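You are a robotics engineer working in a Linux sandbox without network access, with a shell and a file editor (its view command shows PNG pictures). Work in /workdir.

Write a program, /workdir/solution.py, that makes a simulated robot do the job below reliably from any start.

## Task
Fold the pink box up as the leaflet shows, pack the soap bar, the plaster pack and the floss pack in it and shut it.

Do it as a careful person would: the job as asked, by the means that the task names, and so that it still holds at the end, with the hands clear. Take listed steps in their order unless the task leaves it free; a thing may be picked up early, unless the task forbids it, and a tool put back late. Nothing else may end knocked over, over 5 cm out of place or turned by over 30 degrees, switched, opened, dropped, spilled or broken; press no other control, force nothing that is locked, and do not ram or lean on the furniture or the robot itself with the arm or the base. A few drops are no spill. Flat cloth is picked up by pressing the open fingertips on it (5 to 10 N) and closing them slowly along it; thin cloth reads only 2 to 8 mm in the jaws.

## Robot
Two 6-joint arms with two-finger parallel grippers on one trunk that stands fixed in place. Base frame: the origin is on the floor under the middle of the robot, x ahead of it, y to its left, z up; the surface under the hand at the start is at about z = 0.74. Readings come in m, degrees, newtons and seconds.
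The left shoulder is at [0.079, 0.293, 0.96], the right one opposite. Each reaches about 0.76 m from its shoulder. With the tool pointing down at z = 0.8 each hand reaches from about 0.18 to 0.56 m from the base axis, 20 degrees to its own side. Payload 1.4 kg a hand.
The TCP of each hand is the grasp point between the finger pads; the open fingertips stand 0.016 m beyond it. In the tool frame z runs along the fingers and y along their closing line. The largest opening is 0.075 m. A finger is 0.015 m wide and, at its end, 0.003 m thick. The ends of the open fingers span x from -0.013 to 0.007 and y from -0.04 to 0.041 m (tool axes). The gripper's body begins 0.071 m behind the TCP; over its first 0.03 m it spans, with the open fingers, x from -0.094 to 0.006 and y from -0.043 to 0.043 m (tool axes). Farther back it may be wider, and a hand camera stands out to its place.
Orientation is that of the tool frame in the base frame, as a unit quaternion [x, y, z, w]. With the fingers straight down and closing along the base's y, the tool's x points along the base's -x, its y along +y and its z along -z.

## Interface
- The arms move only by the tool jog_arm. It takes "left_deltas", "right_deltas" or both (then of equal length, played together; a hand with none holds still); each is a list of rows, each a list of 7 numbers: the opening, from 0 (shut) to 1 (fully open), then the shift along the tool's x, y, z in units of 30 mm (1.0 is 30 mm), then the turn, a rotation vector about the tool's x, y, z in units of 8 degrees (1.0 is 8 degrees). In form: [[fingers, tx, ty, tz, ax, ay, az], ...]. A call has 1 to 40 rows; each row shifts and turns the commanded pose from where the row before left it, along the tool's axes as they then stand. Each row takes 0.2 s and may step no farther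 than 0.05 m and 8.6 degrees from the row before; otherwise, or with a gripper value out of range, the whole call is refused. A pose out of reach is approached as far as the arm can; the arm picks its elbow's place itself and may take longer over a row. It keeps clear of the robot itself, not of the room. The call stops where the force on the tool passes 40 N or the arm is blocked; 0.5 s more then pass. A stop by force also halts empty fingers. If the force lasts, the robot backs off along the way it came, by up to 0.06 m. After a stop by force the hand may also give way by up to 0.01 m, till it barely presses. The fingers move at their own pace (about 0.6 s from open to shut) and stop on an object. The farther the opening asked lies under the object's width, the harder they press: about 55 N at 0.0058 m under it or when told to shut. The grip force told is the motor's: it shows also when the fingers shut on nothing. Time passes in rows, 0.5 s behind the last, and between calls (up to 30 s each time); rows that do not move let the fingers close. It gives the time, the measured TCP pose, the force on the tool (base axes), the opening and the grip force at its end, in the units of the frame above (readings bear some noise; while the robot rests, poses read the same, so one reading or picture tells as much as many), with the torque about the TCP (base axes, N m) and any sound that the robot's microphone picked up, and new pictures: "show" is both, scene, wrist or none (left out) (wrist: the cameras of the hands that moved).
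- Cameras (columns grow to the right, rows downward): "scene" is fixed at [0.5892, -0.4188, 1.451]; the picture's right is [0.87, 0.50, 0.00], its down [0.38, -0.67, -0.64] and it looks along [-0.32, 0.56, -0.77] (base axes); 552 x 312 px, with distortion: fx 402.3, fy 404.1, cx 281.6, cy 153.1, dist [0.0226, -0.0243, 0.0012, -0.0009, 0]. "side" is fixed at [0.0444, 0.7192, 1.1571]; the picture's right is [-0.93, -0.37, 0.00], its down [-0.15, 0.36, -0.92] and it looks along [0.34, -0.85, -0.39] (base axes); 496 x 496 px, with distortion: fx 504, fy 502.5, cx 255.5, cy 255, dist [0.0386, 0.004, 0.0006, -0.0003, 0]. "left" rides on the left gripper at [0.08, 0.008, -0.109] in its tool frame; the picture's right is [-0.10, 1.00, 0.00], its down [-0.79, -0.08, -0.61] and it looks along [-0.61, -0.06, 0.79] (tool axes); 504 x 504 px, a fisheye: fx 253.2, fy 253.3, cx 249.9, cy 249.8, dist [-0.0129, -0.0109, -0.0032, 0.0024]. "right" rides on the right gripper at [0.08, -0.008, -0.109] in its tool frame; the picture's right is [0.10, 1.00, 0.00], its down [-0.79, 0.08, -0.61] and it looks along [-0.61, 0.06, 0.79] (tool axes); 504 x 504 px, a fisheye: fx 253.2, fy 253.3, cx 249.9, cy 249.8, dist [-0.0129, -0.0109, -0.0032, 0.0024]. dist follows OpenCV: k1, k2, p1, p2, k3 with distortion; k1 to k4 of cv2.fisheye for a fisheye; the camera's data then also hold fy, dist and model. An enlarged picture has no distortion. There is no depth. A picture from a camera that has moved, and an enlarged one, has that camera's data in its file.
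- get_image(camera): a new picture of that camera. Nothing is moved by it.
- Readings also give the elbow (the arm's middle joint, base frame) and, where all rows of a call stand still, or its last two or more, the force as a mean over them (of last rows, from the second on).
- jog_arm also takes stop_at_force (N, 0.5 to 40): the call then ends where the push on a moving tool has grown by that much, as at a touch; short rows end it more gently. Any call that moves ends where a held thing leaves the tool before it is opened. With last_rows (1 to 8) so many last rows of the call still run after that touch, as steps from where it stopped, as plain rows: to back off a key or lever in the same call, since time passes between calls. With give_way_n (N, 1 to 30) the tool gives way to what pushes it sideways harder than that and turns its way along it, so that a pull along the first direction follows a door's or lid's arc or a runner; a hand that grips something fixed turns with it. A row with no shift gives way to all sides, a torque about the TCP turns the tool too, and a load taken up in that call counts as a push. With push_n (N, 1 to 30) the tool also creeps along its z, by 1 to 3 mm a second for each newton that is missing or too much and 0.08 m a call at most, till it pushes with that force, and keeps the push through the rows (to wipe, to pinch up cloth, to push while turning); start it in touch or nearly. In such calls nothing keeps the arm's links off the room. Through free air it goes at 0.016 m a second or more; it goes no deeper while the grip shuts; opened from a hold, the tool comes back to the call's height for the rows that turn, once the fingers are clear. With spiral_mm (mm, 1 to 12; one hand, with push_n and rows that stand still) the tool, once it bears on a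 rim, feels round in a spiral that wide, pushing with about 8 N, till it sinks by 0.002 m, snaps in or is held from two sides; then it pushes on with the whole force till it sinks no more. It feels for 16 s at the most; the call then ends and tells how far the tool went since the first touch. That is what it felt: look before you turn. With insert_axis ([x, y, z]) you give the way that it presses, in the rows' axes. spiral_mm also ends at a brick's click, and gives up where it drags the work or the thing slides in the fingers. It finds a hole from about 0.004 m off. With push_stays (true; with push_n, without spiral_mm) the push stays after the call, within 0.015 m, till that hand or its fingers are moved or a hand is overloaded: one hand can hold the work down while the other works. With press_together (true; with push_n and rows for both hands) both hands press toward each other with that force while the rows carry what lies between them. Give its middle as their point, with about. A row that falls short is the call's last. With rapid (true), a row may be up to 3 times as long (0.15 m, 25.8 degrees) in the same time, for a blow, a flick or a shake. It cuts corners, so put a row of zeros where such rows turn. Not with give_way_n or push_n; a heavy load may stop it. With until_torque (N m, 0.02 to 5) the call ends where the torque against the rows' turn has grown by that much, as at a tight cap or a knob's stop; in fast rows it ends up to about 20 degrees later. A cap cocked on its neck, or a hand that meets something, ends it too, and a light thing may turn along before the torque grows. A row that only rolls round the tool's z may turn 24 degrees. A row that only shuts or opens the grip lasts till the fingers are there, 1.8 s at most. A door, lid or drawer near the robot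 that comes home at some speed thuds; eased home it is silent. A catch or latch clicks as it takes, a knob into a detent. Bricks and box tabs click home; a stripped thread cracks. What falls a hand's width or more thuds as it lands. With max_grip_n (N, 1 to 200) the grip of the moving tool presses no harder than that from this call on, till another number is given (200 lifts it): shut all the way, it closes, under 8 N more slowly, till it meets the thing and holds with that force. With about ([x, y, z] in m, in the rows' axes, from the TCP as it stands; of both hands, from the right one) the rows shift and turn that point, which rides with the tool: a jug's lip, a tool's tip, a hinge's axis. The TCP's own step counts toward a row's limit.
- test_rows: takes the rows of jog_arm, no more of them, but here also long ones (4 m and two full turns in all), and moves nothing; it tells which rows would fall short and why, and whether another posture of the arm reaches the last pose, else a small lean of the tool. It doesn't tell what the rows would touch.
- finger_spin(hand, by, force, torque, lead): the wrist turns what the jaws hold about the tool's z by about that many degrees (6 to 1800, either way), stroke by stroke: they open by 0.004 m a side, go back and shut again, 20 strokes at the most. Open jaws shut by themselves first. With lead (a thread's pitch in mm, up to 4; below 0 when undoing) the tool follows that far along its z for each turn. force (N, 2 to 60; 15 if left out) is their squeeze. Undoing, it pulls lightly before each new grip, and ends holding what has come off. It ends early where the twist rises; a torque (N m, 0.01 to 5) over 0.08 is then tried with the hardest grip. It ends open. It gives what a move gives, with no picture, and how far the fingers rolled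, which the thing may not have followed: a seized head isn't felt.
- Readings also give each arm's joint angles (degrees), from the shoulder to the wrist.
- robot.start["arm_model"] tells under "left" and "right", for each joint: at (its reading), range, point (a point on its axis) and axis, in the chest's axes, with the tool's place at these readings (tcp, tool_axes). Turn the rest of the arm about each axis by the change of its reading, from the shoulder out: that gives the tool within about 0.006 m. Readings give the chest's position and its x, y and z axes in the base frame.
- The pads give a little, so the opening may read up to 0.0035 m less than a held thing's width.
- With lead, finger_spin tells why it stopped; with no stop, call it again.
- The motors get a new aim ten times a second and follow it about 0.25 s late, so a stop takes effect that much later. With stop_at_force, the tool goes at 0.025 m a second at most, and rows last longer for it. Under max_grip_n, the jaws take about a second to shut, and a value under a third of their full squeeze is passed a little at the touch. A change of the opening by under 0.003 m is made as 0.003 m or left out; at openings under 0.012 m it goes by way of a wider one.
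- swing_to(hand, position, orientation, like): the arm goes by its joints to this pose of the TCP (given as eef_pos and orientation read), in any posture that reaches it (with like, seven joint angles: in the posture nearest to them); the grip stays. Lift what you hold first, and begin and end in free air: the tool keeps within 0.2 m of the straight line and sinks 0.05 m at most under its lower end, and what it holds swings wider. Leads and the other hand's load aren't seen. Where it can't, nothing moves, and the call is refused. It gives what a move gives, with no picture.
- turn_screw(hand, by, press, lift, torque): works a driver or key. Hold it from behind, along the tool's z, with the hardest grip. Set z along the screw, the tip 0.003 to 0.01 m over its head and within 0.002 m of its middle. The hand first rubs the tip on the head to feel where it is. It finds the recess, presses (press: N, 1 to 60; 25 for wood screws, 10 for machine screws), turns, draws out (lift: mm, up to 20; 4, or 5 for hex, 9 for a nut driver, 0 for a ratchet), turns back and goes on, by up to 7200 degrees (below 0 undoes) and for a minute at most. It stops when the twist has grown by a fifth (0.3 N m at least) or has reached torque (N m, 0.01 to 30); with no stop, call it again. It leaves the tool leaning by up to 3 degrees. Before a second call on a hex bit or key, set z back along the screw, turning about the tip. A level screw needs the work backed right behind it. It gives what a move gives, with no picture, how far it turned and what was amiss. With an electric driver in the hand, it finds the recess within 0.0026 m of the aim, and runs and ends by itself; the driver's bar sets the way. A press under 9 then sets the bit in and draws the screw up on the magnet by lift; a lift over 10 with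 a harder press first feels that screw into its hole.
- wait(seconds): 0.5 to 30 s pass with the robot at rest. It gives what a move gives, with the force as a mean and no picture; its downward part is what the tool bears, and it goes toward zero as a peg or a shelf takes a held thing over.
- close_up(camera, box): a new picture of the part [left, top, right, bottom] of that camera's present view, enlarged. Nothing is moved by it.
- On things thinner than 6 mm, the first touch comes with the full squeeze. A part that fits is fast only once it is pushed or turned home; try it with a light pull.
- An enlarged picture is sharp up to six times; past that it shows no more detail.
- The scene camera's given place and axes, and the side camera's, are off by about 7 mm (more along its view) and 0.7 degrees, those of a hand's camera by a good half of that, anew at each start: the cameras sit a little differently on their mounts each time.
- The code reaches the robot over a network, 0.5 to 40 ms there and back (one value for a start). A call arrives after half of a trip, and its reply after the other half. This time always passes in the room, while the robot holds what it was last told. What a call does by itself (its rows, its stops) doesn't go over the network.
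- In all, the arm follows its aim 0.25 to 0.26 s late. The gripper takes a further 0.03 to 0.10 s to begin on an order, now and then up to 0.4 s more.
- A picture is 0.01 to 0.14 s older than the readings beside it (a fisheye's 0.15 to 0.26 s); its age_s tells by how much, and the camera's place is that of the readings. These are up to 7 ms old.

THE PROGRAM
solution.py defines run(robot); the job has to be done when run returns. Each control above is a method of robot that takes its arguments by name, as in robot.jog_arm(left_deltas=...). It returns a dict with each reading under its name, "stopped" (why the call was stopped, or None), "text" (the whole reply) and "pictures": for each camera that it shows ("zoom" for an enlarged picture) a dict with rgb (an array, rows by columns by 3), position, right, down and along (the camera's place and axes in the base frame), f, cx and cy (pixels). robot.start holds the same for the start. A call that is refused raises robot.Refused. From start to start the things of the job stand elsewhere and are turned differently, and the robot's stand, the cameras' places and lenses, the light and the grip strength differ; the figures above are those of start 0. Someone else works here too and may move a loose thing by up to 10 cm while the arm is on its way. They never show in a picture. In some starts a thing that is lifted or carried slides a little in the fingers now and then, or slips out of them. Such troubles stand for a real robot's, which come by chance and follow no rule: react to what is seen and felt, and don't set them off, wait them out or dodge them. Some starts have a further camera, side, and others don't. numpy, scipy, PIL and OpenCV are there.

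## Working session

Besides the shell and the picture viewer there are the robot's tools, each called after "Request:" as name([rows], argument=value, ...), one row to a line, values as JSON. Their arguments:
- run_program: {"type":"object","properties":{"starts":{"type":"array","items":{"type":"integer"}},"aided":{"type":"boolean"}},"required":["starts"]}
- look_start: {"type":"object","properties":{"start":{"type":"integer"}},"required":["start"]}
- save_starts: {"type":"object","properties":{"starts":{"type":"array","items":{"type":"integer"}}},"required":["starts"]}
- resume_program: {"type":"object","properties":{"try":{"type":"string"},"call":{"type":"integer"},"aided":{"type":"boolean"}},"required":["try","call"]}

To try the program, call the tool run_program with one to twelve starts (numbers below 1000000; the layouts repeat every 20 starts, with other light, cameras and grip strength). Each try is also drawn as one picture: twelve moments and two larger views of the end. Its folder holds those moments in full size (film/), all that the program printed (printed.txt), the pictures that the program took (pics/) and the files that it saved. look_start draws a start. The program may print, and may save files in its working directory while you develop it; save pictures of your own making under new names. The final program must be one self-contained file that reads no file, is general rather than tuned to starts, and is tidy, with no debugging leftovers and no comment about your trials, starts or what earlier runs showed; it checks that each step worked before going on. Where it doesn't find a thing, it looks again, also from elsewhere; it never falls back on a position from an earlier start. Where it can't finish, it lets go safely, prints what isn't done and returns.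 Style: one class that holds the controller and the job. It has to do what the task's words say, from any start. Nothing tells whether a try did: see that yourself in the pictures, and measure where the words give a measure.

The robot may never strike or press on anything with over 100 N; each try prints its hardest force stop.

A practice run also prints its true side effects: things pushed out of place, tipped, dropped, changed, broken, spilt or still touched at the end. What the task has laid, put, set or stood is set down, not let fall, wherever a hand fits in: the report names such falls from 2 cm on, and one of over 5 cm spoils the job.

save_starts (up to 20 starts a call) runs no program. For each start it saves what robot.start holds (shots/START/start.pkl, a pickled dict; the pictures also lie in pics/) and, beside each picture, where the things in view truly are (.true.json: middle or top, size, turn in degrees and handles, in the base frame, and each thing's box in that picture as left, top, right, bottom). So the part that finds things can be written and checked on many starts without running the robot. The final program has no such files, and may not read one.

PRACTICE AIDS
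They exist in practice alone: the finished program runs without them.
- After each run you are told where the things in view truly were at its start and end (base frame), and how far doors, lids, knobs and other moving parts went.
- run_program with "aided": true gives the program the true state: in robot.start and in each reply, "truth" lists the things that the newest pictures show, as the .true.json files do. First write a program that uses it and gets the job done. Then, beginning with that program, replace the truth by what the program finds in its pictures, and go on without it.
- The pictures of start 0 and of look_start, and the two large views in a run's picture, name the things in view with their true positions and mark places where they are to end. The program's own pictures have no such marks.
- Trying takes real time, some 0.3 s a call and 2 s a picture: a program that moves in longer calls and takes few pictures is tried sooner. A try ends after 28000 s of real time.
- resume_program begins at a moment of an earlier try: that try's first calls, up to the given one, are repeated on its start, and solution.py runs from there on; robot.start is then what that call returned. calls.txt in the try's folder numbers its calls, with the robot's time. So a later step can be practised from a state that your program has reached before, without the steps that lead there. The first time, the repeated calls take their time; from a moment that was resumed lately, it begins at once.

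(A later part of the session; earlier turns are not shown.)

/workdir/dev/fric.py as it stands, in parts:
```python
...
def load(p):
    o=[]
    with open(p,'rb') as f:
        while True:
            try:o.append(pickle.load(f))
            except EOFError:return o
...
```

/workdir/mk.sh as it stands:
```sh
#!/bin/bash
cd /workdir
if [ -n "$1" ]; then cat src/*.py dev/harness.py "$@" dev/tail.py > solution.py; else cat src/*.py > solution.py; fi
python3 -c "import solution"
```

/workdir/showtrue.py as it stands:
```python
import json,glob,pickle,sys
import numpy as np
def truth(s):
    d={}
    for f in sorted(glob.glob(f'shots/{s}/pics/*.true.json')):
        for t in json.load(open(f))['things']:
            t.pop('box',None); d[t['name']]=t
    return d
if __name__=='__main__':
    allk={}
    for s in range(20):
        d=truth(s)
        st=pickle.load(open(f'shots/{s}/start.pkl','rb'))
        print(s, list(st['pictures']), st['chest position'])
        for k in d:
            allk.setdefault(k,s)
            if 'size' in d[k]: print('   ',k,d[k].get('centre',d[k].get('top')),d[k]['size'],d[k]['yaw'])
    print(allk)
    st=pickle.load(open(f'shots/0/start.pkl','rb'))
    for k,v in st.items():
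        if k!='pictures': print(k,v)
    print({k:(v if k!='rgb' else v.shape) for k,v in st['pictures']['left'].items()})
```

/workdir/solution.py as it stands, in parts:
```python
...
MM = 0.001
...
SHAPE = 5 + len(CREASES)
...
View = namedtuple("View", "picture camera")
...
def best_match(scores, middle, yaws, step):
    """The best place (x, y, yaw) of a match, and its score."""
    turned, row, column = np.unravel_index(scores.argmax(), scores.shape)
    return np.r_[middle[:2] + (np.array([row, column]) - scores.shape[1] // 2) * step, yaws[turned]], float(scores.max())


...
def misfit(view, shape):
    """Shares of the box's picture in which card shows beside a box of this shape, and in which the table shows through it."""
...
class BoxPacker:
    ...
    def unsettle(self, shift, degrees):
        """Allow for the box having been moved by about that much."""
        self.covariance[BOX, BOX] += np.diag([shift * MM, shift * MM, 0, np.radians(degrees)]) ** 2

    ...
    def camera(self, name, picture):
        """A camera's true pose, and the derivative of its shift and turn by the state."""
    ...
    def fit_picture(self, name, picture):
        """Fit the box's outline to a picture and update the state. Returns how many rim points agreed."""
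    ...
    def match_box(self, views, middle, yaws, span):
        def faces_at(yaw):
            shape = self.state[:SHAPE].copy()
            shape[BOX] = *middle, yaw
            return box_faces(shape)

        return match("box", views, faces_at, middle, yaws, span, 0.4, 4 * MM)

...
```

```bash
cd /workdir && ls dev; cat dev/harness.py 2>/dev/null || true; cat dev/brief.py; cat lg.sh
```

```text
a1.py
a2.py
a3.py
ag.py
ag2.py
blk.py
brief.py
e1.py
e2.py
e3.py
e4.py
e5.py
e6.py
e7.py
e8.py
e9.py
fric.py
full.py
geom.py
harness.py
it.py
it2.py
it3.py
it4.py
it5.py
jl.py
lib0.py
m.py
st.py
stiff.py
tail.py
top.py
vw.py

import pickle, time, inspect
np.set_printoptions(precision=1, suppress=True, linewidth=190)
SHORT={'far side':'FS','near side':'NS','far front ear':'ff','near front ear':'nf','far back ear':'fb','near back ear':'nb','front wall':'FW','wall top':'WT','inner wall':'IW','back wall':'BW','lid':'LID','far wing':'fw','near wing':'nw','flap':'FL'}
def truth_name(k,handed):
    f,n=('right','left') if handed>0 else ('left','right')
    return k.replace('far',f).replace('near ',n+' ').replace('wing','lid wing').replace('flap','lid flap')
class Dev(BoxPacker):
    verbose=1;cheat=False;finger=0;clicks=0;adrift=set()
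    def truth(s,r=None):
        d=s.__dict__.setdefault('known',{})
        d.update({t['name'].replace('pink box ',''):t for t in (r or s.reading).get('truth',[])});return d
    def true_shape(s):
        t=s.truth();b=t.get('pink box');sh=s.state[:SHAPE].copy()
        if b is None or s.mock:return sh
        sh[:2]=b['centre'][:2];sh[3]=np.radians(b['yaw'])
        for k in SHORT:
            n=truth_name(k,sh[HANDED])
            if n in t:sh[FOLD[k]]=np.radians(t[n]['now'])
        return sh
    @property
    def mock(s): return type(s.robot.r).__name__=='Mock'
    def say(s,tag,*hands):
        if s.mock:return
        t=s.truth();b=t.get('pink box');o='%5.1f #%d %s:'%(s.reading['time'],s.robot.n,tag)
        for h in hands:o+=' %s%s w%.1f g%.0f F%s'%(h[0].upper(),s.fingertip(h,s.finger),s.width(h),s.reading[h+'_grip_force'],np.round(s.reading[h+'_force']).astype(int))
        if b:
            sh=s.true_shape();o+=' box(%.0f %.0f %.1f t%.0f)'%(sh[0]*1000,sh[1]*1000,b['yaw'],b['tilt'])
            o+=' '+' '.join('%s%.0f'%(SHORT[k],np.degrees(sh[FOLD[k]])) for k in SHORT if abs(sh[FOLD[k]])>0.015)
        ex=[l for l in s.reading['text'].split('\n') if not l.startswith(('left_','right_','chest','time','stops so','left joints','right joints','truth'))]
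        print(o,*[e[:200] for e in ex])
    def box_from_truth(s):
        t=s.truth(s.robot.start)['pink box'];s.state[:5]=t['centre'][0],t['centre'][1],0.74,np.radians(t['yaw']),np.sign(np.cos(np.radians(t['yaw'])))
    def caller(s):
        own={n for n in dir(Dev) if n in Dev.__dict__}|{'move','move_both','jog','travel','settle','ease','follow','trace'}
        for f in inspect.stack(0)[2:]:
            if f.function not in own and not f.function.startswith('<'):return f.function
    def jog(s,steps,**k):
        if s.mock:s.robot.r.tag=s.caller()
        q0={h:s.read_joints(h) for h in steps};r=super().jog(steps,**k)
        if not s.mock:
            with open('jogs.pkl','ab') as f:pickle.dump(dict(n=s.robot.n,who=s.caller(),ok=r,q0=q0,steps=steps,reading={k:v for k,v in s.reading.items() if k not in('pictures','text','truth')}),f)
        if s.verbose>1 or not r or 'heard' in s.reading:s.say(s.caller(),*steps)
        return r
    split=False
    def move(s,hand,aims,*a,**k):
        if not s.split:return super().move(hand,aims,*a,**k)
        return all([super(Dev,s).move(hand,[aim],*a,**k) for aim in aims])
    def look(s,name,*a,**k):
        if s.mock:return s.robot.start['pictures'][name]
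        s.before={k:(v.copy() if hasattr(v,'copy') else v) for k,v in s.__dict__.items() if k in('state','covariance','joints','slack')}
        t0=s.tool(name) if name in HANDS else None
        p=super().look(name,*a,**k)
        sh=s.true_shape();d=s.state[:SHAPE]-sh;d[3]=(d[3]+np.pi)%(2*np.pi)-np.pi
        pickle.dump(dict(s.before,name=name,picture=p,true=sh,after=s.state.copy(),reading={k:v for k,v in s.reading.items() if k not in('pictures','text')},model=s.model,chest=s.chest,mount=s.mount),open('look_%03d.pkl'%s.robot.n,'wb'))
        if s.verbose:print('   look #%d %s %s: err%s %.1f'%(s.robot.n,name,s.caller(),d[:3]*1000,np.degrees(d[3])),*['%s%+.0f'%(SHORT[k],np.degrees(d[FOLD[k]])) for k in SHORT if abs(d[FOLD[k]])>0.025],'' if t0 is None else 'hand%s'%((s.tool(name)-t0)[:3,3]*1000))
        if s.cheat:
            for k in SHORT:s.state[FOLD[k]]=sh[FOLD[k]]
        return p
    def goods_err(s,names):
        t=s.truth();o=[]
        for g in names:
            p={**s.goods,**s.packed}[g]
            if g in t:o.append('%s(%.0f %.0f %.0f) true(%.0f %.0f %.0f %.0f t%d)'%(g[:4],p[0]*1000,p[1]*1000,np.degrees(p[2]),*np.array(t[g]['centre'])*1000,t[g]['yaw'],t[g]['tilt']))
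        return ' '.join(o)
    def search_good(s,name,*a,**k):
        r=super().search_good(name,*a,**k);s.score=r[1];return r
    def sight(s,hand,name):
        r=super().sight(hand,name);print('   sight #%d %s %s sc%.2f %s'%(s.robot.n,s.caller(),r,s.score,s.goods_err([name])));return r
    def view(s,name):
        v=super().view(name);pickle.dump(dict(v=tuple(v),state=s.state,goods=s.goods,T=s.truth()),open('view_%03d.pkl'%s.robot.n,'wb'));return v
    def shift_box(s,side,place):
        print('   shift to',place*[1000,1000,57.3]);r=super().shift_box(side,place);s.say('shifted');return r
    def drag(s,name,target):
        print('   drag',name,'to',target*[1000,1000,57.3]);return super().drag(name,target)
    def zoom(s,cam,P,w):
        if s.mock:return
        P=carry(box_frame(s.state),np.array(P)*MM);p=s.robot.start['pictures'][cam]
        c=s.camera(cam,p)[0];u=project(p,c,P);k=p['f']*w*MM/((P-c[:3,3])@c[:3,2])/2;H,W=p['rgb'].shape[:2];ky=k*H/W
        return s.robot.close_up(camera=cam,box=[int(max(0,u[0]-k)),int(max(0,u[1]-ky)),int(min(W,u[0]+k)),int(min(H,u[1]+ky))])
    def ckpt(s,tag):
        if s.mock:return
        s.say('CKPT '+tag)
        d={k:v for k,v in s.__dict__.items() if k not in('robot',)};d['start0']=s.robot.start;d['n']=s.robot.n
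        pickle.dump(d,open('ck_%s.pkl'%tag,'wb'))
class Count:
    def __init__(s,r,n=0): s.r=r;s.n=n;s.start=r.start;s.Refused=r.Refused
    def __getattr__(s,k):
        def f(**kw):
            s.n+=1;return getattr(s.r,k)(**kw)
        return f
def fresh(robot,cls=None):
    s=(cls or Dev)(Count(robot))
    if s.mock:robot.bind(s)
    return s
def resume(robot,path,cls=None):
    d=pickle.load(open('/workdir/runs/%s/ck_%s.pkl'%tuple(path.split(':')),'rb'));s=object.__new__(cls or Dev);st=d.pop('start0');n=d.pop('n');s.__dict__.update(d);s.robot=Count(robot,n);s.robot.start=st
    if s.mock:robot.r=dict(s.reading);robot.bind(s)
    return s
def brief(s,tag,*hands):
    if s.mock:return
    t=s.truth();sh=s.true_shape();o='#%d %s'%(s.robot.n,tag[:6])
    for h in hands:o+=' %s%s%s w%.0f g%.0f F%s'%(h[0].upper(),np.round(s.fingertip(h,-1)[1:]).astype(int),np.round(s.fingertip(h,1)[1:]).astype(int),s.width(h),s.reading[h+'_grip_force'],np.round(s.reading[h+'_force']).astype(int))
    b=t['pink box'];o+=' b(%.0f %.0f %.0f t%.0f) '%(sh[0]*1000,sh[1]*1000,b['yaw'],b['tilt'])
    o+=' '.join('%s%.1f'%(SHORT[k],np.degrees(sh[FOLD[k]])) for k in ('far side','near side','far front ear','near front ear','front wall','wall top','inner wall'))
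    print(o.replace('  ',' ').replace('[ ','['),s.reading.get('heard',''),(s.reading.get('stopped') or '')[:60])
#!/bin/bash
# lg.sh RUN [grep -v pattern]
cd /workdir; grep -v '^ *$' runs/$1/printed.txt | sed -E 's/FS(8[89]|9[0-2]) NS(8[89]|9[0-2]) ff(89|9[01]) nf(89|9[01]) //; s/FW(89|90) WT(79|8[0-9]) IW(9[0-9]|10[01]) ?//; s/fb(88|89|9[01]) nb(88|89|9[01]) ?//; s/  +/ /g; s/\[ /[/g' | cut -c1-${W:-200}
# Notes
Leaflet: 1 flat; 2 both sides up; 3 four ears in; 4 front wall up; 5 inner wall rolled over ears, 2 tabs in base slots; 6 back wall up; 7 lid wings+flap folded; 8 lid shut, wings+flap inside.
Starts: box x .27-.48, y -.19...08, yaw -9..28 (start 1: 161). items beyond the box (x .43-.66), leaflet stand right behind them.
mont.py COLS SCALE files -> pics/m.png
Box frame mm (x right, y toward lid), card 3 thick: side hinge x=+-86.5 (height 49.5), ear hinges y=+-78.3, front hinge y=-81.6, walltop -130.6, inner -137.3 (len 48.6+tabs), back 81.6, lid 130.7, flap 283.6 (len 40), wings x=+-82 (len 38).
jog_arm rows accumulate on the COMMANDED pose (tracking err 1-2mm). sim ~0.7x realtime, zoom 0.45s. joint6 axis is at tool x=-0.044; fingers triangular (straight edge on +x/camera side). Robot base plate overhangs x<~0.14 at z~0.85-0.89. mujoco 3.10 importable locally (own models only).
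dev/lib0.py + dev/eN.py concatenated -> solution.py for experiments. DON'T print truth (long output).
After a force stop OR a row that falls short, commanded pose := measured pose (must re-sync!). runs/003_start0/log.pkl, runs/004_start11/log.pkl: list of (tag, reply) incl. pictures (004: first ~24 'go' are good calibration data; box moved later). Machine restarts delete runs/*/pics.
```

```bash
cd /workdir && cp -r src src_058 && ls runs | tail -12 && ls runs/051_start9 | head -100 | tr '\n' ' '; cat dev/tail.py; cat dev/ag2.py; nproc; cat mk20.sh; sed -n 1,200p mock.py
```

```text
050_start6
050_start8
051_start3
051_start4
051_start5
051_start9
052_start5
053_start5
054_start5
055_start5
056_start5
057_start5
calls.txt ck_back.pkl ck_cal.pkl ck_ears.pkl ck_end.pkl ck_front.pkl ck_lid.pkl ck_packed.pkl ck_room.pkl ck_sides.pkl film.png jogs.pkl look_007.pkl look_009.pkl look_011.pkl look_013.pkl look_015.pkl look_018.pkl look_020.pkl look_022.pkl look_024.pkl look_026.pkl look_028.pkl look_030.pkl look_032.pkl look_035.pkl look_037.pkl look_040.pkl look_051.pkl look_056.pkl look_069.pkl look_079.pkl look_082.pkl look_095.pkl look_100.pkl look_113.pkl look_128.pkl look_140.pkl look_152.pkl look_163.pkl look_165.pkl look_177.pkl look_179.pkl look_191.pkl look_255.pkl look_270.pkl look_273.pkl look_286.pkl look_291.pkl look_301.pkl look_304.pkl look_317.pkl look_322.pkl look_337.pkl look_348.pkl look_351.pkl look_362.pkl look_367.pkl look_382.pkl look_393.pkl look_459.pkl look_473.pkl look_494.pkl look_513.pkl look_557.pkl printed.txt solution.py view_003.pkl view_004.pkl view_005.pkl view_396.pkl view_398.pkl view_406.pkl view_408.pkl view_411.pkl view_419.pkl view_421.pkl view_428.pkl view_430.pkl view_436.pkl view_462.pkl view_464.pkl view_480.pkl view_483.pkl view_502.pkl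 view_504.pkl view_519.pkl 

_run=run
def run(robot):
    try: _run(robot)
    except Failed as e: print('FAILED',e)
    finally:
        if type(robot).__name__!='Mock': print(' '*2600)
import pickle,glob,sys,re,numpy as np
sys.path.insert(0,'/workdir')
from solution import *
def mk(d):
    s=object.__new__(BoxPacker);s.__dict__.update({k:(v.copy() if hasattr(v,'copy') else v) for k,v in d.items() if k in('state','covariance','joints','slack','model','chest','mount','reading')});return s
who={int(m[1]):m[2] for m in re.finditer(r'look #(\d+) \w+ (\w+)',open('runs/%s/printed.txt'%sys.argv[1]).read())}
prev=None
for f in sorted(glob.glob('runs/%s/look_*.pkl'%sys.argv[1])):
    d=pickle.load(open(f,'rb'));n=int(f[-7:-4]);out='%d %s %-8s'%(n,d['name'][:1],who[n][:8])
    s=mk(d);s.state=d['after'].copy();v=View(d['picture'],s.camera(d['name'],d['picture'])[0]);sh=s.state[:SHAPE]
    if sys.argv[2]=='m':
        if n%int(sys.argv[3]):continue
        for mv in [(0,0,0),(0.015,0,0),(-0.015,0,0),(0,0.015,0),(0,-0.015,0),(0.03,0,0),(0,0.03,0),(0,-0.03,0),(0,0.08,0)]:
            q=sh.copy();q[[0,1,3]]+=mv;out+=' |%3.0f %3.0f'%tuple(misfit(v,q)*1000)
        print(out)
    elif prev is not None:
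        ch=np.abs(d['true'][5:]-prev[5:]);k=ch.argmax()
        if ch[k]>0.5:
            out+=' %-14s %3.0f'%(CREASES[k],np.degrees(d['true'][5+k]))
            for a in (0,20,40,55,70,80,90,100,120):
                q=sh.copy();q[5+k]=np.radians(a);out+=' |%3.0f %3.0f'%tuple(misfit(v,q)*1000)
            print(out)
    prev=d['true']
2
#!/bin/bash
cd /workdir; ./mk.sh dev/m.py && (python3 mock.py $1 0 1 2 3 4 5 6 7 8 9 > /tmp/m1.txt 2>&1 & python3 mock.py $1 10 11 12 13 14 15 16 17 18 19 > /tmp/m2.txt 2>&1; wait); cat /tmp/m1.txt /tmp/m2.txt | sed 's/  near:.*//' | grep -v '^FAILED\|^$' | tr -d '\n' | sed 's/start /\n/g; s/  */ /g' | cut -c1-330
import pickle,sys,json,glob,numpy as np
from scipy.spatial.transform import Rotation as Rot
from scipy.spatial import ConvexHull
from showtrue import truth
def prism(levels): return np.array([(x,y,z) for z,xs,ys in levels for x in xs for y in ys],float)
def parts(w,sg=1):
    h=w/2;P={}
    for s in(-1,1):
        def lv(z,x0,t,i=0): return (z,(x0,7),(s*(h+i),s*(h+t)))
        P['tip%d'%s]=prism([lv(16,-3,2.5),lv(-18,-33,8)]);P['mid%d'%s]=prism([lv(-18,-33,8),lv(-42,-62,19)]);P['root%d'%s]=prism([lv(-42,-62,19),lv(-54,-94,24),lv(-68,-94,24)])
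    P['body']=prism([(z,(-94,6),(-43,43)) for z in(-62,-86)])
    P['motor']=np.array([(-44+31*np.cos(a),31*np.sin(a),z) for a in np.arange(8)*np.pi/4+np.pi/8 for z in(-86,-190)])
    P['stalk']=prism([(z,(-15,80),(sg*8-5,sg*8+5)) for z in(-114,-125)])
    P['cam']=prism([(z,(73,104),(sg*8-13,sg*8+13)) for z in(-103,-135)])
    return P
_c={}
def solid(P):
    H=ConvexHull(P);E={tuple(sorted((s[i],s[(i+1)%3]))) for s in H.simplices for i in range(3)}
    pts=np.concatenate([np.linspace(P[a],P[b],max(2,int(np.linalg.norm(P[a]-P[b])/8))) for a,b in E])
    return pts,np.unique(H.equations.round(4),axis=0)
def hand(w,sg):
    k=(round(w),sg)
    if k not in _c:_c[k]={n:solid(P) for n,P in parts(round(w),sg).items()}
    return _c[k]
def sd(eq,p): return (p@eq[:,:3].T+eq[:,3]).max(1).min()
class Mock:
    class Refused(Exception): pass
    def __init__(s,n,check=True):
        s.start=pickle.load(open(f'/workdir/shots/{n}/start.pkl','rb'));s.T=truth(n);s.start['truth']=list(s.T.values());s.r=dict(s.start);s.t=0;s.tag='';s.check=check;s.worst={};s.trace=[]
    def bind(s,job): s.job=job;s.P={h:job.command[h] for h in('left','right')};s.q={h:job.read_joints(h) for h in s.P};s.w={h:job.opening[h] for h in s.P}
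    def note(s,k,d,lim):
        k=(s.tag,k[0]),k[1]
        if d<lim and d<s.worst.get(k[0],(99,))[0]:s.worst[k[0]]=(d,k[1],s.t)
    def collide(s,moved):
        import solution as S
        G={}
        for h in s.P:
            T=s.job.true_tool(h,s.q[h]).copy();T[:3,3]*=1000;_,pt,ax=s.job.forward(h,s.q[h]);pt=pt*1000
            balls=[(pt[4]+28*ax[4],42),(pt[3],45)]+[(p,35) for p in np.linspace(pt[2],pt[3],7)]
            G[h]=(T,np.linalg.inv(T),hand(s.w[h],1 if h=='left' else -1),balls)
        W={h:{n:S.carry(G[h][0],v[0]) for n,v in G[h][2].items()} for h in G}
        for a,b in(('left','right'),('right','left')):
            allp=S.carry(G[a][1],np.concatenate(list(W[b].values())))
            for n,(p,eq) in G[a][2].items():
                s.note(('hands',a+n),sd(eq,allp),30)
                for c,r in G[b][3]:s.note(('hands',a+n+'-arm'),np.linalg.norm(W[a][n]-c,axis=1).min()-r,30)
            for c,r in G[a][3]:
                for c2,r2 in G[b][3]:s.note(('hands','arms'),np.linalg.norm(c-c2)-r-r2,30)
        poses,_=S.panel_poses(s.job.state)
        for h in moved:
            for n,p in W[h].items():
                s.note(('plate',h+n),np.maximum.reduce([p[:,0]-170,np.abs(p[:,1])-450,800-p[:,2],p[:,2]-853]).min(),8)
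                if not n.startswith('tip'):s.note(('table',h+n),p[:,2].min()-740,8)
                for k,t in s.T.items():
                    if 'size' in t and not k.startswith('pink box') and 'centre' in t:
                        l=np.abs((p-np.array(t['centre'])*1000)@S.turn(S.UP,t['yaw']))-np.array(t['size'])*500
                        s.note((k,h+n),l.max(1).min(),3)
            for k,T in poses.items():
                if k not in _c:
                    o=S.outline(k);g=np.stack(np.meshgrid(*[np.linspace(o[:,i].min(),o[:,i].max(),14) for i in(0,1)],[0]),-1).reshape(-1,3);_c[k]=g[S.on_panel(k,g,1e-4)]
                p=S.carry(G[h][1],S.carry(T,_c[k])*1000)
                for n,(_,eq) in G[h][2].items():
                    if not n.startswith('tip'):s.note((k,h+n),sd(eq,p)-1.5,2)
    def report(s):
        for (tag,k),(d,n,t) in s.worst.items():print('  near: t=%.0f %s: %s / %s %.0f'%(t,tag,k,n,d))
    def jog_arm(s,left_deltas=None,right_deltas=None,**k):
        import solution as S
        r=dict(s.r);r['pictures']={};D={h:v for h,v in(('left',left_deltas),('right',right_deltas)) if v}
        for i in range(len(next(iter(D.values())))):
            for h in D:
                w=D[h][i]
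                assert np.linalg.norm(w[1:4])*.03<=0.05 and np.linalg.norm(w[4:])*8<=8.6 and 0<=w[0]<=1,w
                s.P[h]=s.P[h]@S.nudge(np.r_[np.array(w[1:4])*.03,np.radians(w[4:])*8]);q=s.job.inverse(h,s.P[h],s.q[h])
                if s.job.joint_room(h,q)<0: print('MOCK: limit',s.tag,h,s.P[h][:3,3]*1000,None if q is None else np.degrees(q))
                if q is not None:s.q[h]=q
                if not(k.get('max_grip_n',200)<200 or s.__dict__.get('hold'+h)):s.w[h]=w[0]*75
                if 'max_grip_n' in k:
                    s.__dict__['hold'+h]=k['max_grip_n']<200
                    s.w[h]=s.w[h]-8 if k['max_grip_n']<200 else w[0]*75
                r[h+'_width']=s.w[h]/1000
            s.t+=.2
            if s.check:s.collide(D)
        for h in D:r[h+'_eef_pos']=s.P[h][:3,3].tolist();r[h+'_orientation']=Rot.from_matrix(s.P[h][:3,:3]).as_quat().tolist();r[h+'_joint angles']=np.insert(np.degrees(s.q[h]),2,0).tolist()
        s.t+=.5;r['time']=s.t;r['stopped']=None;s.r=r;return r
    def swing_to(s,hand,position,orientation,like):
        import solution as S
        h=hand;s.P[h]=S.frame(position,Rot.from_quat(orientation).as_matrix());s.q[h]=np.radians(like)[S.JOINTS];r=dict(s.r)
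        r[h+'_eef_pos']=position;r[h+'_orientation']=orientation;r[h+'_joint angles']=like;s.r=r;return r
    def wait(s,seconds): s.t+=seconds;return s.r
    def get_image(s,camera):
        p=dict(s.start['pictures'][camera]);p['rgb']=p['rgb']*0+100;return {'pictures':{camera:p},'text':'','stopped':None}
    def close_up(s,camera,box): return {'pictures':{'zoom':s.get_image(camera)['pictures'][camera]}}
def job(n,cls='Dev'):
    import solution as S
    return S.fresh(Mock(n),getattr(S,cls))
if __name__=='__main__':
    import solution as S
    S.COMPLIANCE=S.COMPLIANCE*0
    for a in sys.argv[1:]:
        if a=='-':continue
        m=Mock(int(a),'-' not in sys.argv);print('start',a);S.run(m);m.report();print('  mock time %.0f'%m.t)
```

```bash
cd /workdir && cat > dev/mv.py <<'EOF'
import pickle,glob,sys,re,time,numpy as np
sys.path.insert(0,'/workdir')
from solution import *
np.set_printoptions(precision=0,suppress=True,linewidth=200)
def mk(d):
    s=object.__new__(BoxPacker);s.__dict__.update({k:(v.copy() if hasattr(v,'copy') else v) for k,v in d.items() if k in('state','covariance','joints','slack','model','chest','mount','reading')});return s
who={int(m[1]):m[2] for m in re.finditer(r'look #(\d+) \w+ (\w+)',open('runs/%s/printed.txt'%sys.argv[1]).read())}
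rng=np.random.default_rng(0)
for i,f in enumerate(sorted(glob.glob('runs/%s/look_*.pkl'%sys.argv[1]))):
    if i%2:continue
    d=pickle.load(open(f,'rb'));n=int(f[-7:-4]);out='%d %s %-8s'%(n,d['name'][:1],who[n][:8])
    t0=time.time()
    for r in (0,0.02,0.04,0.07,0.1):
        s=mk(d);true=d['after'][[0,1,3]].copy();a=rng.uniform(0,6.3)
        s.state[[0,1,3]]+=r*np.cos(a),r*np.sin(a),rng.uniform(-3,3)*r
        s.fit_picture(d['name'],d['picture'])
        v=View(d['picture'],s.camera(d['name'],d['picture'])[0]);m0=misfit(v,s.state[:SHAPE]).sum()
        s2=mk(d);s2.state[[0,1,3]]=s.state[[0,1,3]];s=s2
        v=View(d['picture'],s.camera(d['name'],d['picture'])[0])
        place=s.state[[0,1,3]]
        for span,turns in((0.12,range(-30,31,6)),(0.03,range(-6,7,3))):
            middle,yaws=np.r_[place[:2],s.state[2]],place[2]+np.radians(turns)
            place,score=best_match(s.match_box([v],middle,yaws,span),middle,yaws,4*MM)
        s.state[[0,1,3]]=place;s.unsettle(8,4);s.fit_picture(d['name'],d['picture'])
        v=View(d['picture'],s.camera(d['name'],d['picture'])[0]);m1=misfit(v,s.state[:SHAPE]).sum()
        out+=' |%3.0f %3.0f e%3.0f'%(m0*1000,m1*1000,np.linalg.norm(s.state[:2]-true[:2])*1000)
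    print(out,'%.1fs'%((time.time()-t0)/5))
EOF
./mk.sh && python3 dev/mv.py 051_start9
```

```text
7 l calibrat |  0   0 e  9 |  0   0 e  9 |  0   0 e  9 |  0   0 e  9 |388   0 e  8 0.5s
11 l calibrat |  2   2 e  4 | 34   2 e  4 | 34   2 e  4 |276   2 e  4 |200   2 e  4 0.5s
15 l calibrat |  1   1 e  1 |  8   1 e  1 | 43   1 e  1 |413   1 e  1 |209   1 e  1 0.5s
20 r calibrat |  1   1 e  1 | 47   1 e  0 |196   1 e  0 |327   1 e  0 |412   1 e  0 0.5s
24 r calibrat |  7   7 e  1 |  7   7 e  0 |151   7 e  0 | 92   7 e  0 |338   7 e  0 0.5s
28 s find_tab | 64  64 e  8 | 63  64 e  9 | 49  64 e 10 | 67  64 e 11 |331  64 e 10 0.4s
32 l look_dow |  0   0 e  2 |  0   0 e  2 |102   0 e  2 |264   0 e  2 |422   0 e  2 0.5s
37 r look_dow |  2   2 e  2 |  2   2 e  2 | 24   2 e  2 |439   2 e  2 |778   2 e  2 0.5s
51 r start_fo |  1   1 e  0 |  0   1 e  0 |174   1 e  0 | 59   1 e  0 |1079   1 e  0 0.6s
69 r raise_si |  1   1 e  0 | 19   1 e  0 |519   1 e  0 |1098   1 e  0 |1058   1 e  0 0.5s
82 r pinch_li |  4   4 e  2 | 68   4 e  2 |242   4 e  2 |661   4 e  2 |505 182 e 21 0.5s
100 r overfold |  5   5 e  3 | 86   5 e  1 |121   5 e  1 |345   5 e  1 |364   5 e  1 0.5s
128 l fold_ear |  4   4 e  1 |  4   4 e  1 | 60   4 e  1 |446   4 e  1 |456   4 e  1 0.5s
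152 l fold_ear |  4   4 e  2 |  4   4 e  2 |101   4 e  2 | 99   4 e  2 |1090   4 e  2 0.5s
165 r pinch_li |  9   9 e  3 | 60   9 e  3 |312   9 e  3 |1039   9 e  2 |728   9 e  3 0.4s
179 r pinch_li |  9   9 e  0 |197   9 e  0 |329   9 e  0 |748   9 e  0 |784   9 e  0 0.5s
255 r lock_fro |  0   0 e  0 |  0   0 e  0 | 58   0 e  0 |342   0 e  0 |461   0 e  0 0.4s
273 l pinch_li | 11  10 e  2 | 55  11 e  3 |266  11 e  2 |850  11 e  2 |1125  11 e  2 0.4s
291 l overfold | 29 157 e 68 | 99 163 e 79 |627  29 e  1 |350  29 e  1 |618  29 e  1 0.3s
304 l pinch_li |  1   0 e  1 |  1   0 e  1 |188   0 e  1 |278   1 e  1 |458 265 e153 0.4s
322 l overfold | 26  26 e  1 |234  58 e 16 |656  86 e 29 |508 577 e 41 |1809  26 e  1 0.4s
348 r make_roo |  2   2 e  1 |  5   2 e  0 | 48   2 e  0 |465   2 e  0 |623   2 e  1 0.4s
362 l start_fo |  3   3 e  1 |  4   3 e  1 |315   3 e  1 |352   3 e  1 |1260   3 e  1 0.5s
382 l crease_o | 61  61 e  1 | 68  61 e  1 |308  61 e  1 |453  61 e  0 |1060  61 e  1 0.5s
459 r raise_ba |  3   3 e  0 | 74   3 e  0 |139   3 e  0 |291   3 e  0 |1037   3 e  0 0.5s
494 l put_in   | 13  13 e  2 | 89  13 e  2 |203  13 e  2 |716  13 e  3 |326  13 e  2 0.5s
557 s end      |370 309 e 92 |311 143 e 32 |547 141 e 26 |556 167 e 39 |742 159 e 38 0.4s
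```

```bash
cd /workdir && for r in 051_start9 051_start3 051_start4 051_start5; do echo $r; W=150 ./lg.sh $r | grep -E 'drag|sight|shift|FAIL' ; done | cut -c1-130 | head -70
```

```text
051_start9
 shift to [365. -30. 0.]
130.4 #79 shifted: box(361 -37 -1.0 t0) NS78
 shift to [360. -90. 0.]
435.9 #270 shifted: box(355 -93 -1.0 t0) fb85 nb89 
 shift to [380. -90. 0.]
575.4 #348 shifted: box(378 -95 0.0 t0) fb85 nb89 fw93 FL60
 shift to [360. -40. 0.]
653.2 #393 shifted: box(358 -47 -1.0 t0) fb85 nb89 fw93 nw92 FL60
 drag floss pack to [590. -53. 0.]
 sight #396 bring_within_reach False sc0.80 flos(608 -23 86) true(607 -34 749 -93 t0)
 drag floss pack to [578. -53. 66.]
 sight #398 bring_within_reach True sc0.84 flos(606 -26 84) true(607 -34 749 -93 t0)
 sight #406 bring_within_reach True sc0.84 flos(586 -47 71) true(582 -59 749 -110 t0)
 drag floss pack to [585.9 -46.8 51. ]
 sight #408 bring_within_reach False sc0.72 flos(601 -37 68) true(582 -59 749 -110 t0)
 drag plaster pack to [568. 71. -70.]
 sight #411 bring_within_reach True sc0.88 plas(595 74 -97) true(596 64 749 -96 t0)
 sight #419 bring_within_reach True sc0.93 plas(576 73 -77) true(572 65 749 -76 t0)
 drag soap bar to [589. 202. 102.]
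 sight #421 bring_within_reach True sc0.92 soap(601 204 82) true(602 194 750 -98 t0)
 sight #428 bring_within_reach False sc0.95 soap(597 204 85) true(599 194 750 -95 t0)
 drag soap bar to [581.8 204.2 105. ]
 sight #430 bring_within_reach True sc0.91 soap(596 206 85) true(599 194 750 -95 t0)
 sight #436 bring_within_reach True sc0.93 soap(587 206 94) true(593 195 750 -89 t0)
 drag floss pack to [585.9 -36.8 48. ]
 sight #462 grasp False sc0.94 flos(581 -50 71) true(582 -59 749 -110 t0)
 sight #464 grasp True sc0.93 flos(580 -53 72) true(582 -59 749 -110 t0)
 sight #480 pack_good True sc0.83 flos(402 -70 -0) true(397 -81 752 179 t0)
 sight #483 grasp True sc0.80 plas(574 79 -80) true(572 65 749 -76 t0)
 sight #502 pack_good True sc0.93 plas(338 -69 2) true(333 -74 752 1 t0)
 sight #504 grasp True sc0.85 soap(594 206 94) true(593 195 750 -89 t0)
 sight #519 pack_good True sc0.92 soap(359 1 -1) true(356 -5 753 -2 t0)
051_start3
 drag floss pack to [498.8 -149. 65. ]
 sight #74 make_room True sc0.92 flos(427 -156 65) true(430 -157 749 -116 t0)
 sight #80 make_room False sc0.85 flos(512 -139 64) true(505 -149 749 -116 t0)
 shift to [350. -30. 2.]
147.4 #91 shifted: box(344 -32 1.0 t0) FS78
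 shift to [345. -90. 6.]
470.8 #291 shifted: box(338 -87 5.0 t0) fb88 nb87 
 drag plaster pack to [505.8 -38. -84. ]
 sight #361 make_room True sc0.82 plas(483 -33 -82) true(479 -40 749 -82 t0)
 sight #367 make_room True sc0.95 plas(499 -33 -83) true(491 -42 749 -84 t0)
 shift to [375. -90. 0.]
620.9 #376 shifted: box(369 -94 0.0 t0) fb88 nb87 fw94 FL63
 shift to [375. -90. 0.]
635.7 #386 shifted: box(371 -92 -1.0 t0) fb88 nb87 fw94 FL63
 shift to [345. -40. 2.]
713.6 #431 shifted: box(342 -46 1.0 t0) fb88 nb87 fw94 nw95 FL63
 sight #457 grasp True sc0.86 plas(497 -36 -83) true(491 -42 749 -84 t0)
 sight #473 pack_good True sc0.95 plas(323 -71 1) true(315 -74 752 -180 t0)
 sight #475 grasp True sc0.89 flos(506 -149 62) true(505 -149 749 -116 t0)
 sight #490 pack_good False sc0.73 flos(399 -65 12) true(389 -74 752 -177 t0)
FAILED there is no place at which the floss pack could be taken
051_start4
 look #43 right drag_blank: err[0.7 1.3 0. ] 0.2 hand[3.5 2.1 3.9]
 look #49 right drag_blank: err[1.4 0.3 0. ] -0.3 hand[0.1 -0.2 -0.6]
FAILED the right arm cannot reach [0.348, -0.095, 0.823]
051_start5
 shift to [365. -30. 0.]
156.4 #94 shifted: box(372 -34 -1.0 t0) FS74
FAILED the inner wall's tabs do not click into the base
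```

```bash
cd /workdir && cat > dev/mv2.py <<'EOF'
import pickle,glob,sys,re,time,numpy as np
sys.path.insert(0,'/workdir')
from solution import *
def mk(d):
    s=object.__new__(BoxPacker);s.__dict__.update({k:(v.copy() if hasattr(v,'copy') else v) for k,v in d.items() if k in('state','covariance','joints','slack','model','chest','mount','reading')});return s
for run in sys.argv[1:]:
  who={int(m[1]):m[2] for m in re.finditer(r'look #(\d+) \w+ (\w+)',open('runs/%s/printed.txt'%run).read())}
  o=[]
  for i,f in enumerate(sorted(glob.glob('runs/%s/look_*.pkl'%run))):
    d=pickle.load(open(f,'rb'));n=int(f[-7:-4])
    s=mk(d);s.state=d['after'];m=misfit(View(d['picture'],s.camera(d['name'],d['picture'])[0]),s.state)*1000
    if m.sum()>25:o.append('%d %s %.0f+%.0f'%(n,who.get(n,'')[:9],*m))
  print(run,'; '.join(o))
EOF
python3 dev/mv2.py 051_start9 051_start3 051_start4 051_start5
```

```text
051_start9 28 find_tabl 0+64; 286 start_fol 25+0; 291 overfold 29+0; 322 overfold 3+23; 337 crease_on 4+35; 367 overfold 1+29; 382 crease_on 23+38; 473 put_in 11+44; 513 put_in 0+34; 557 end 0+370
051_start3 342 overfold 4+22; 357 crease_on 0+32; 405 overfold 10+31; 420 crease_on 15+37; 483 put_in 0+51
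051_start4 
051_start5 28 find_tabl 0+238; 157 fold_ear 28+0
```

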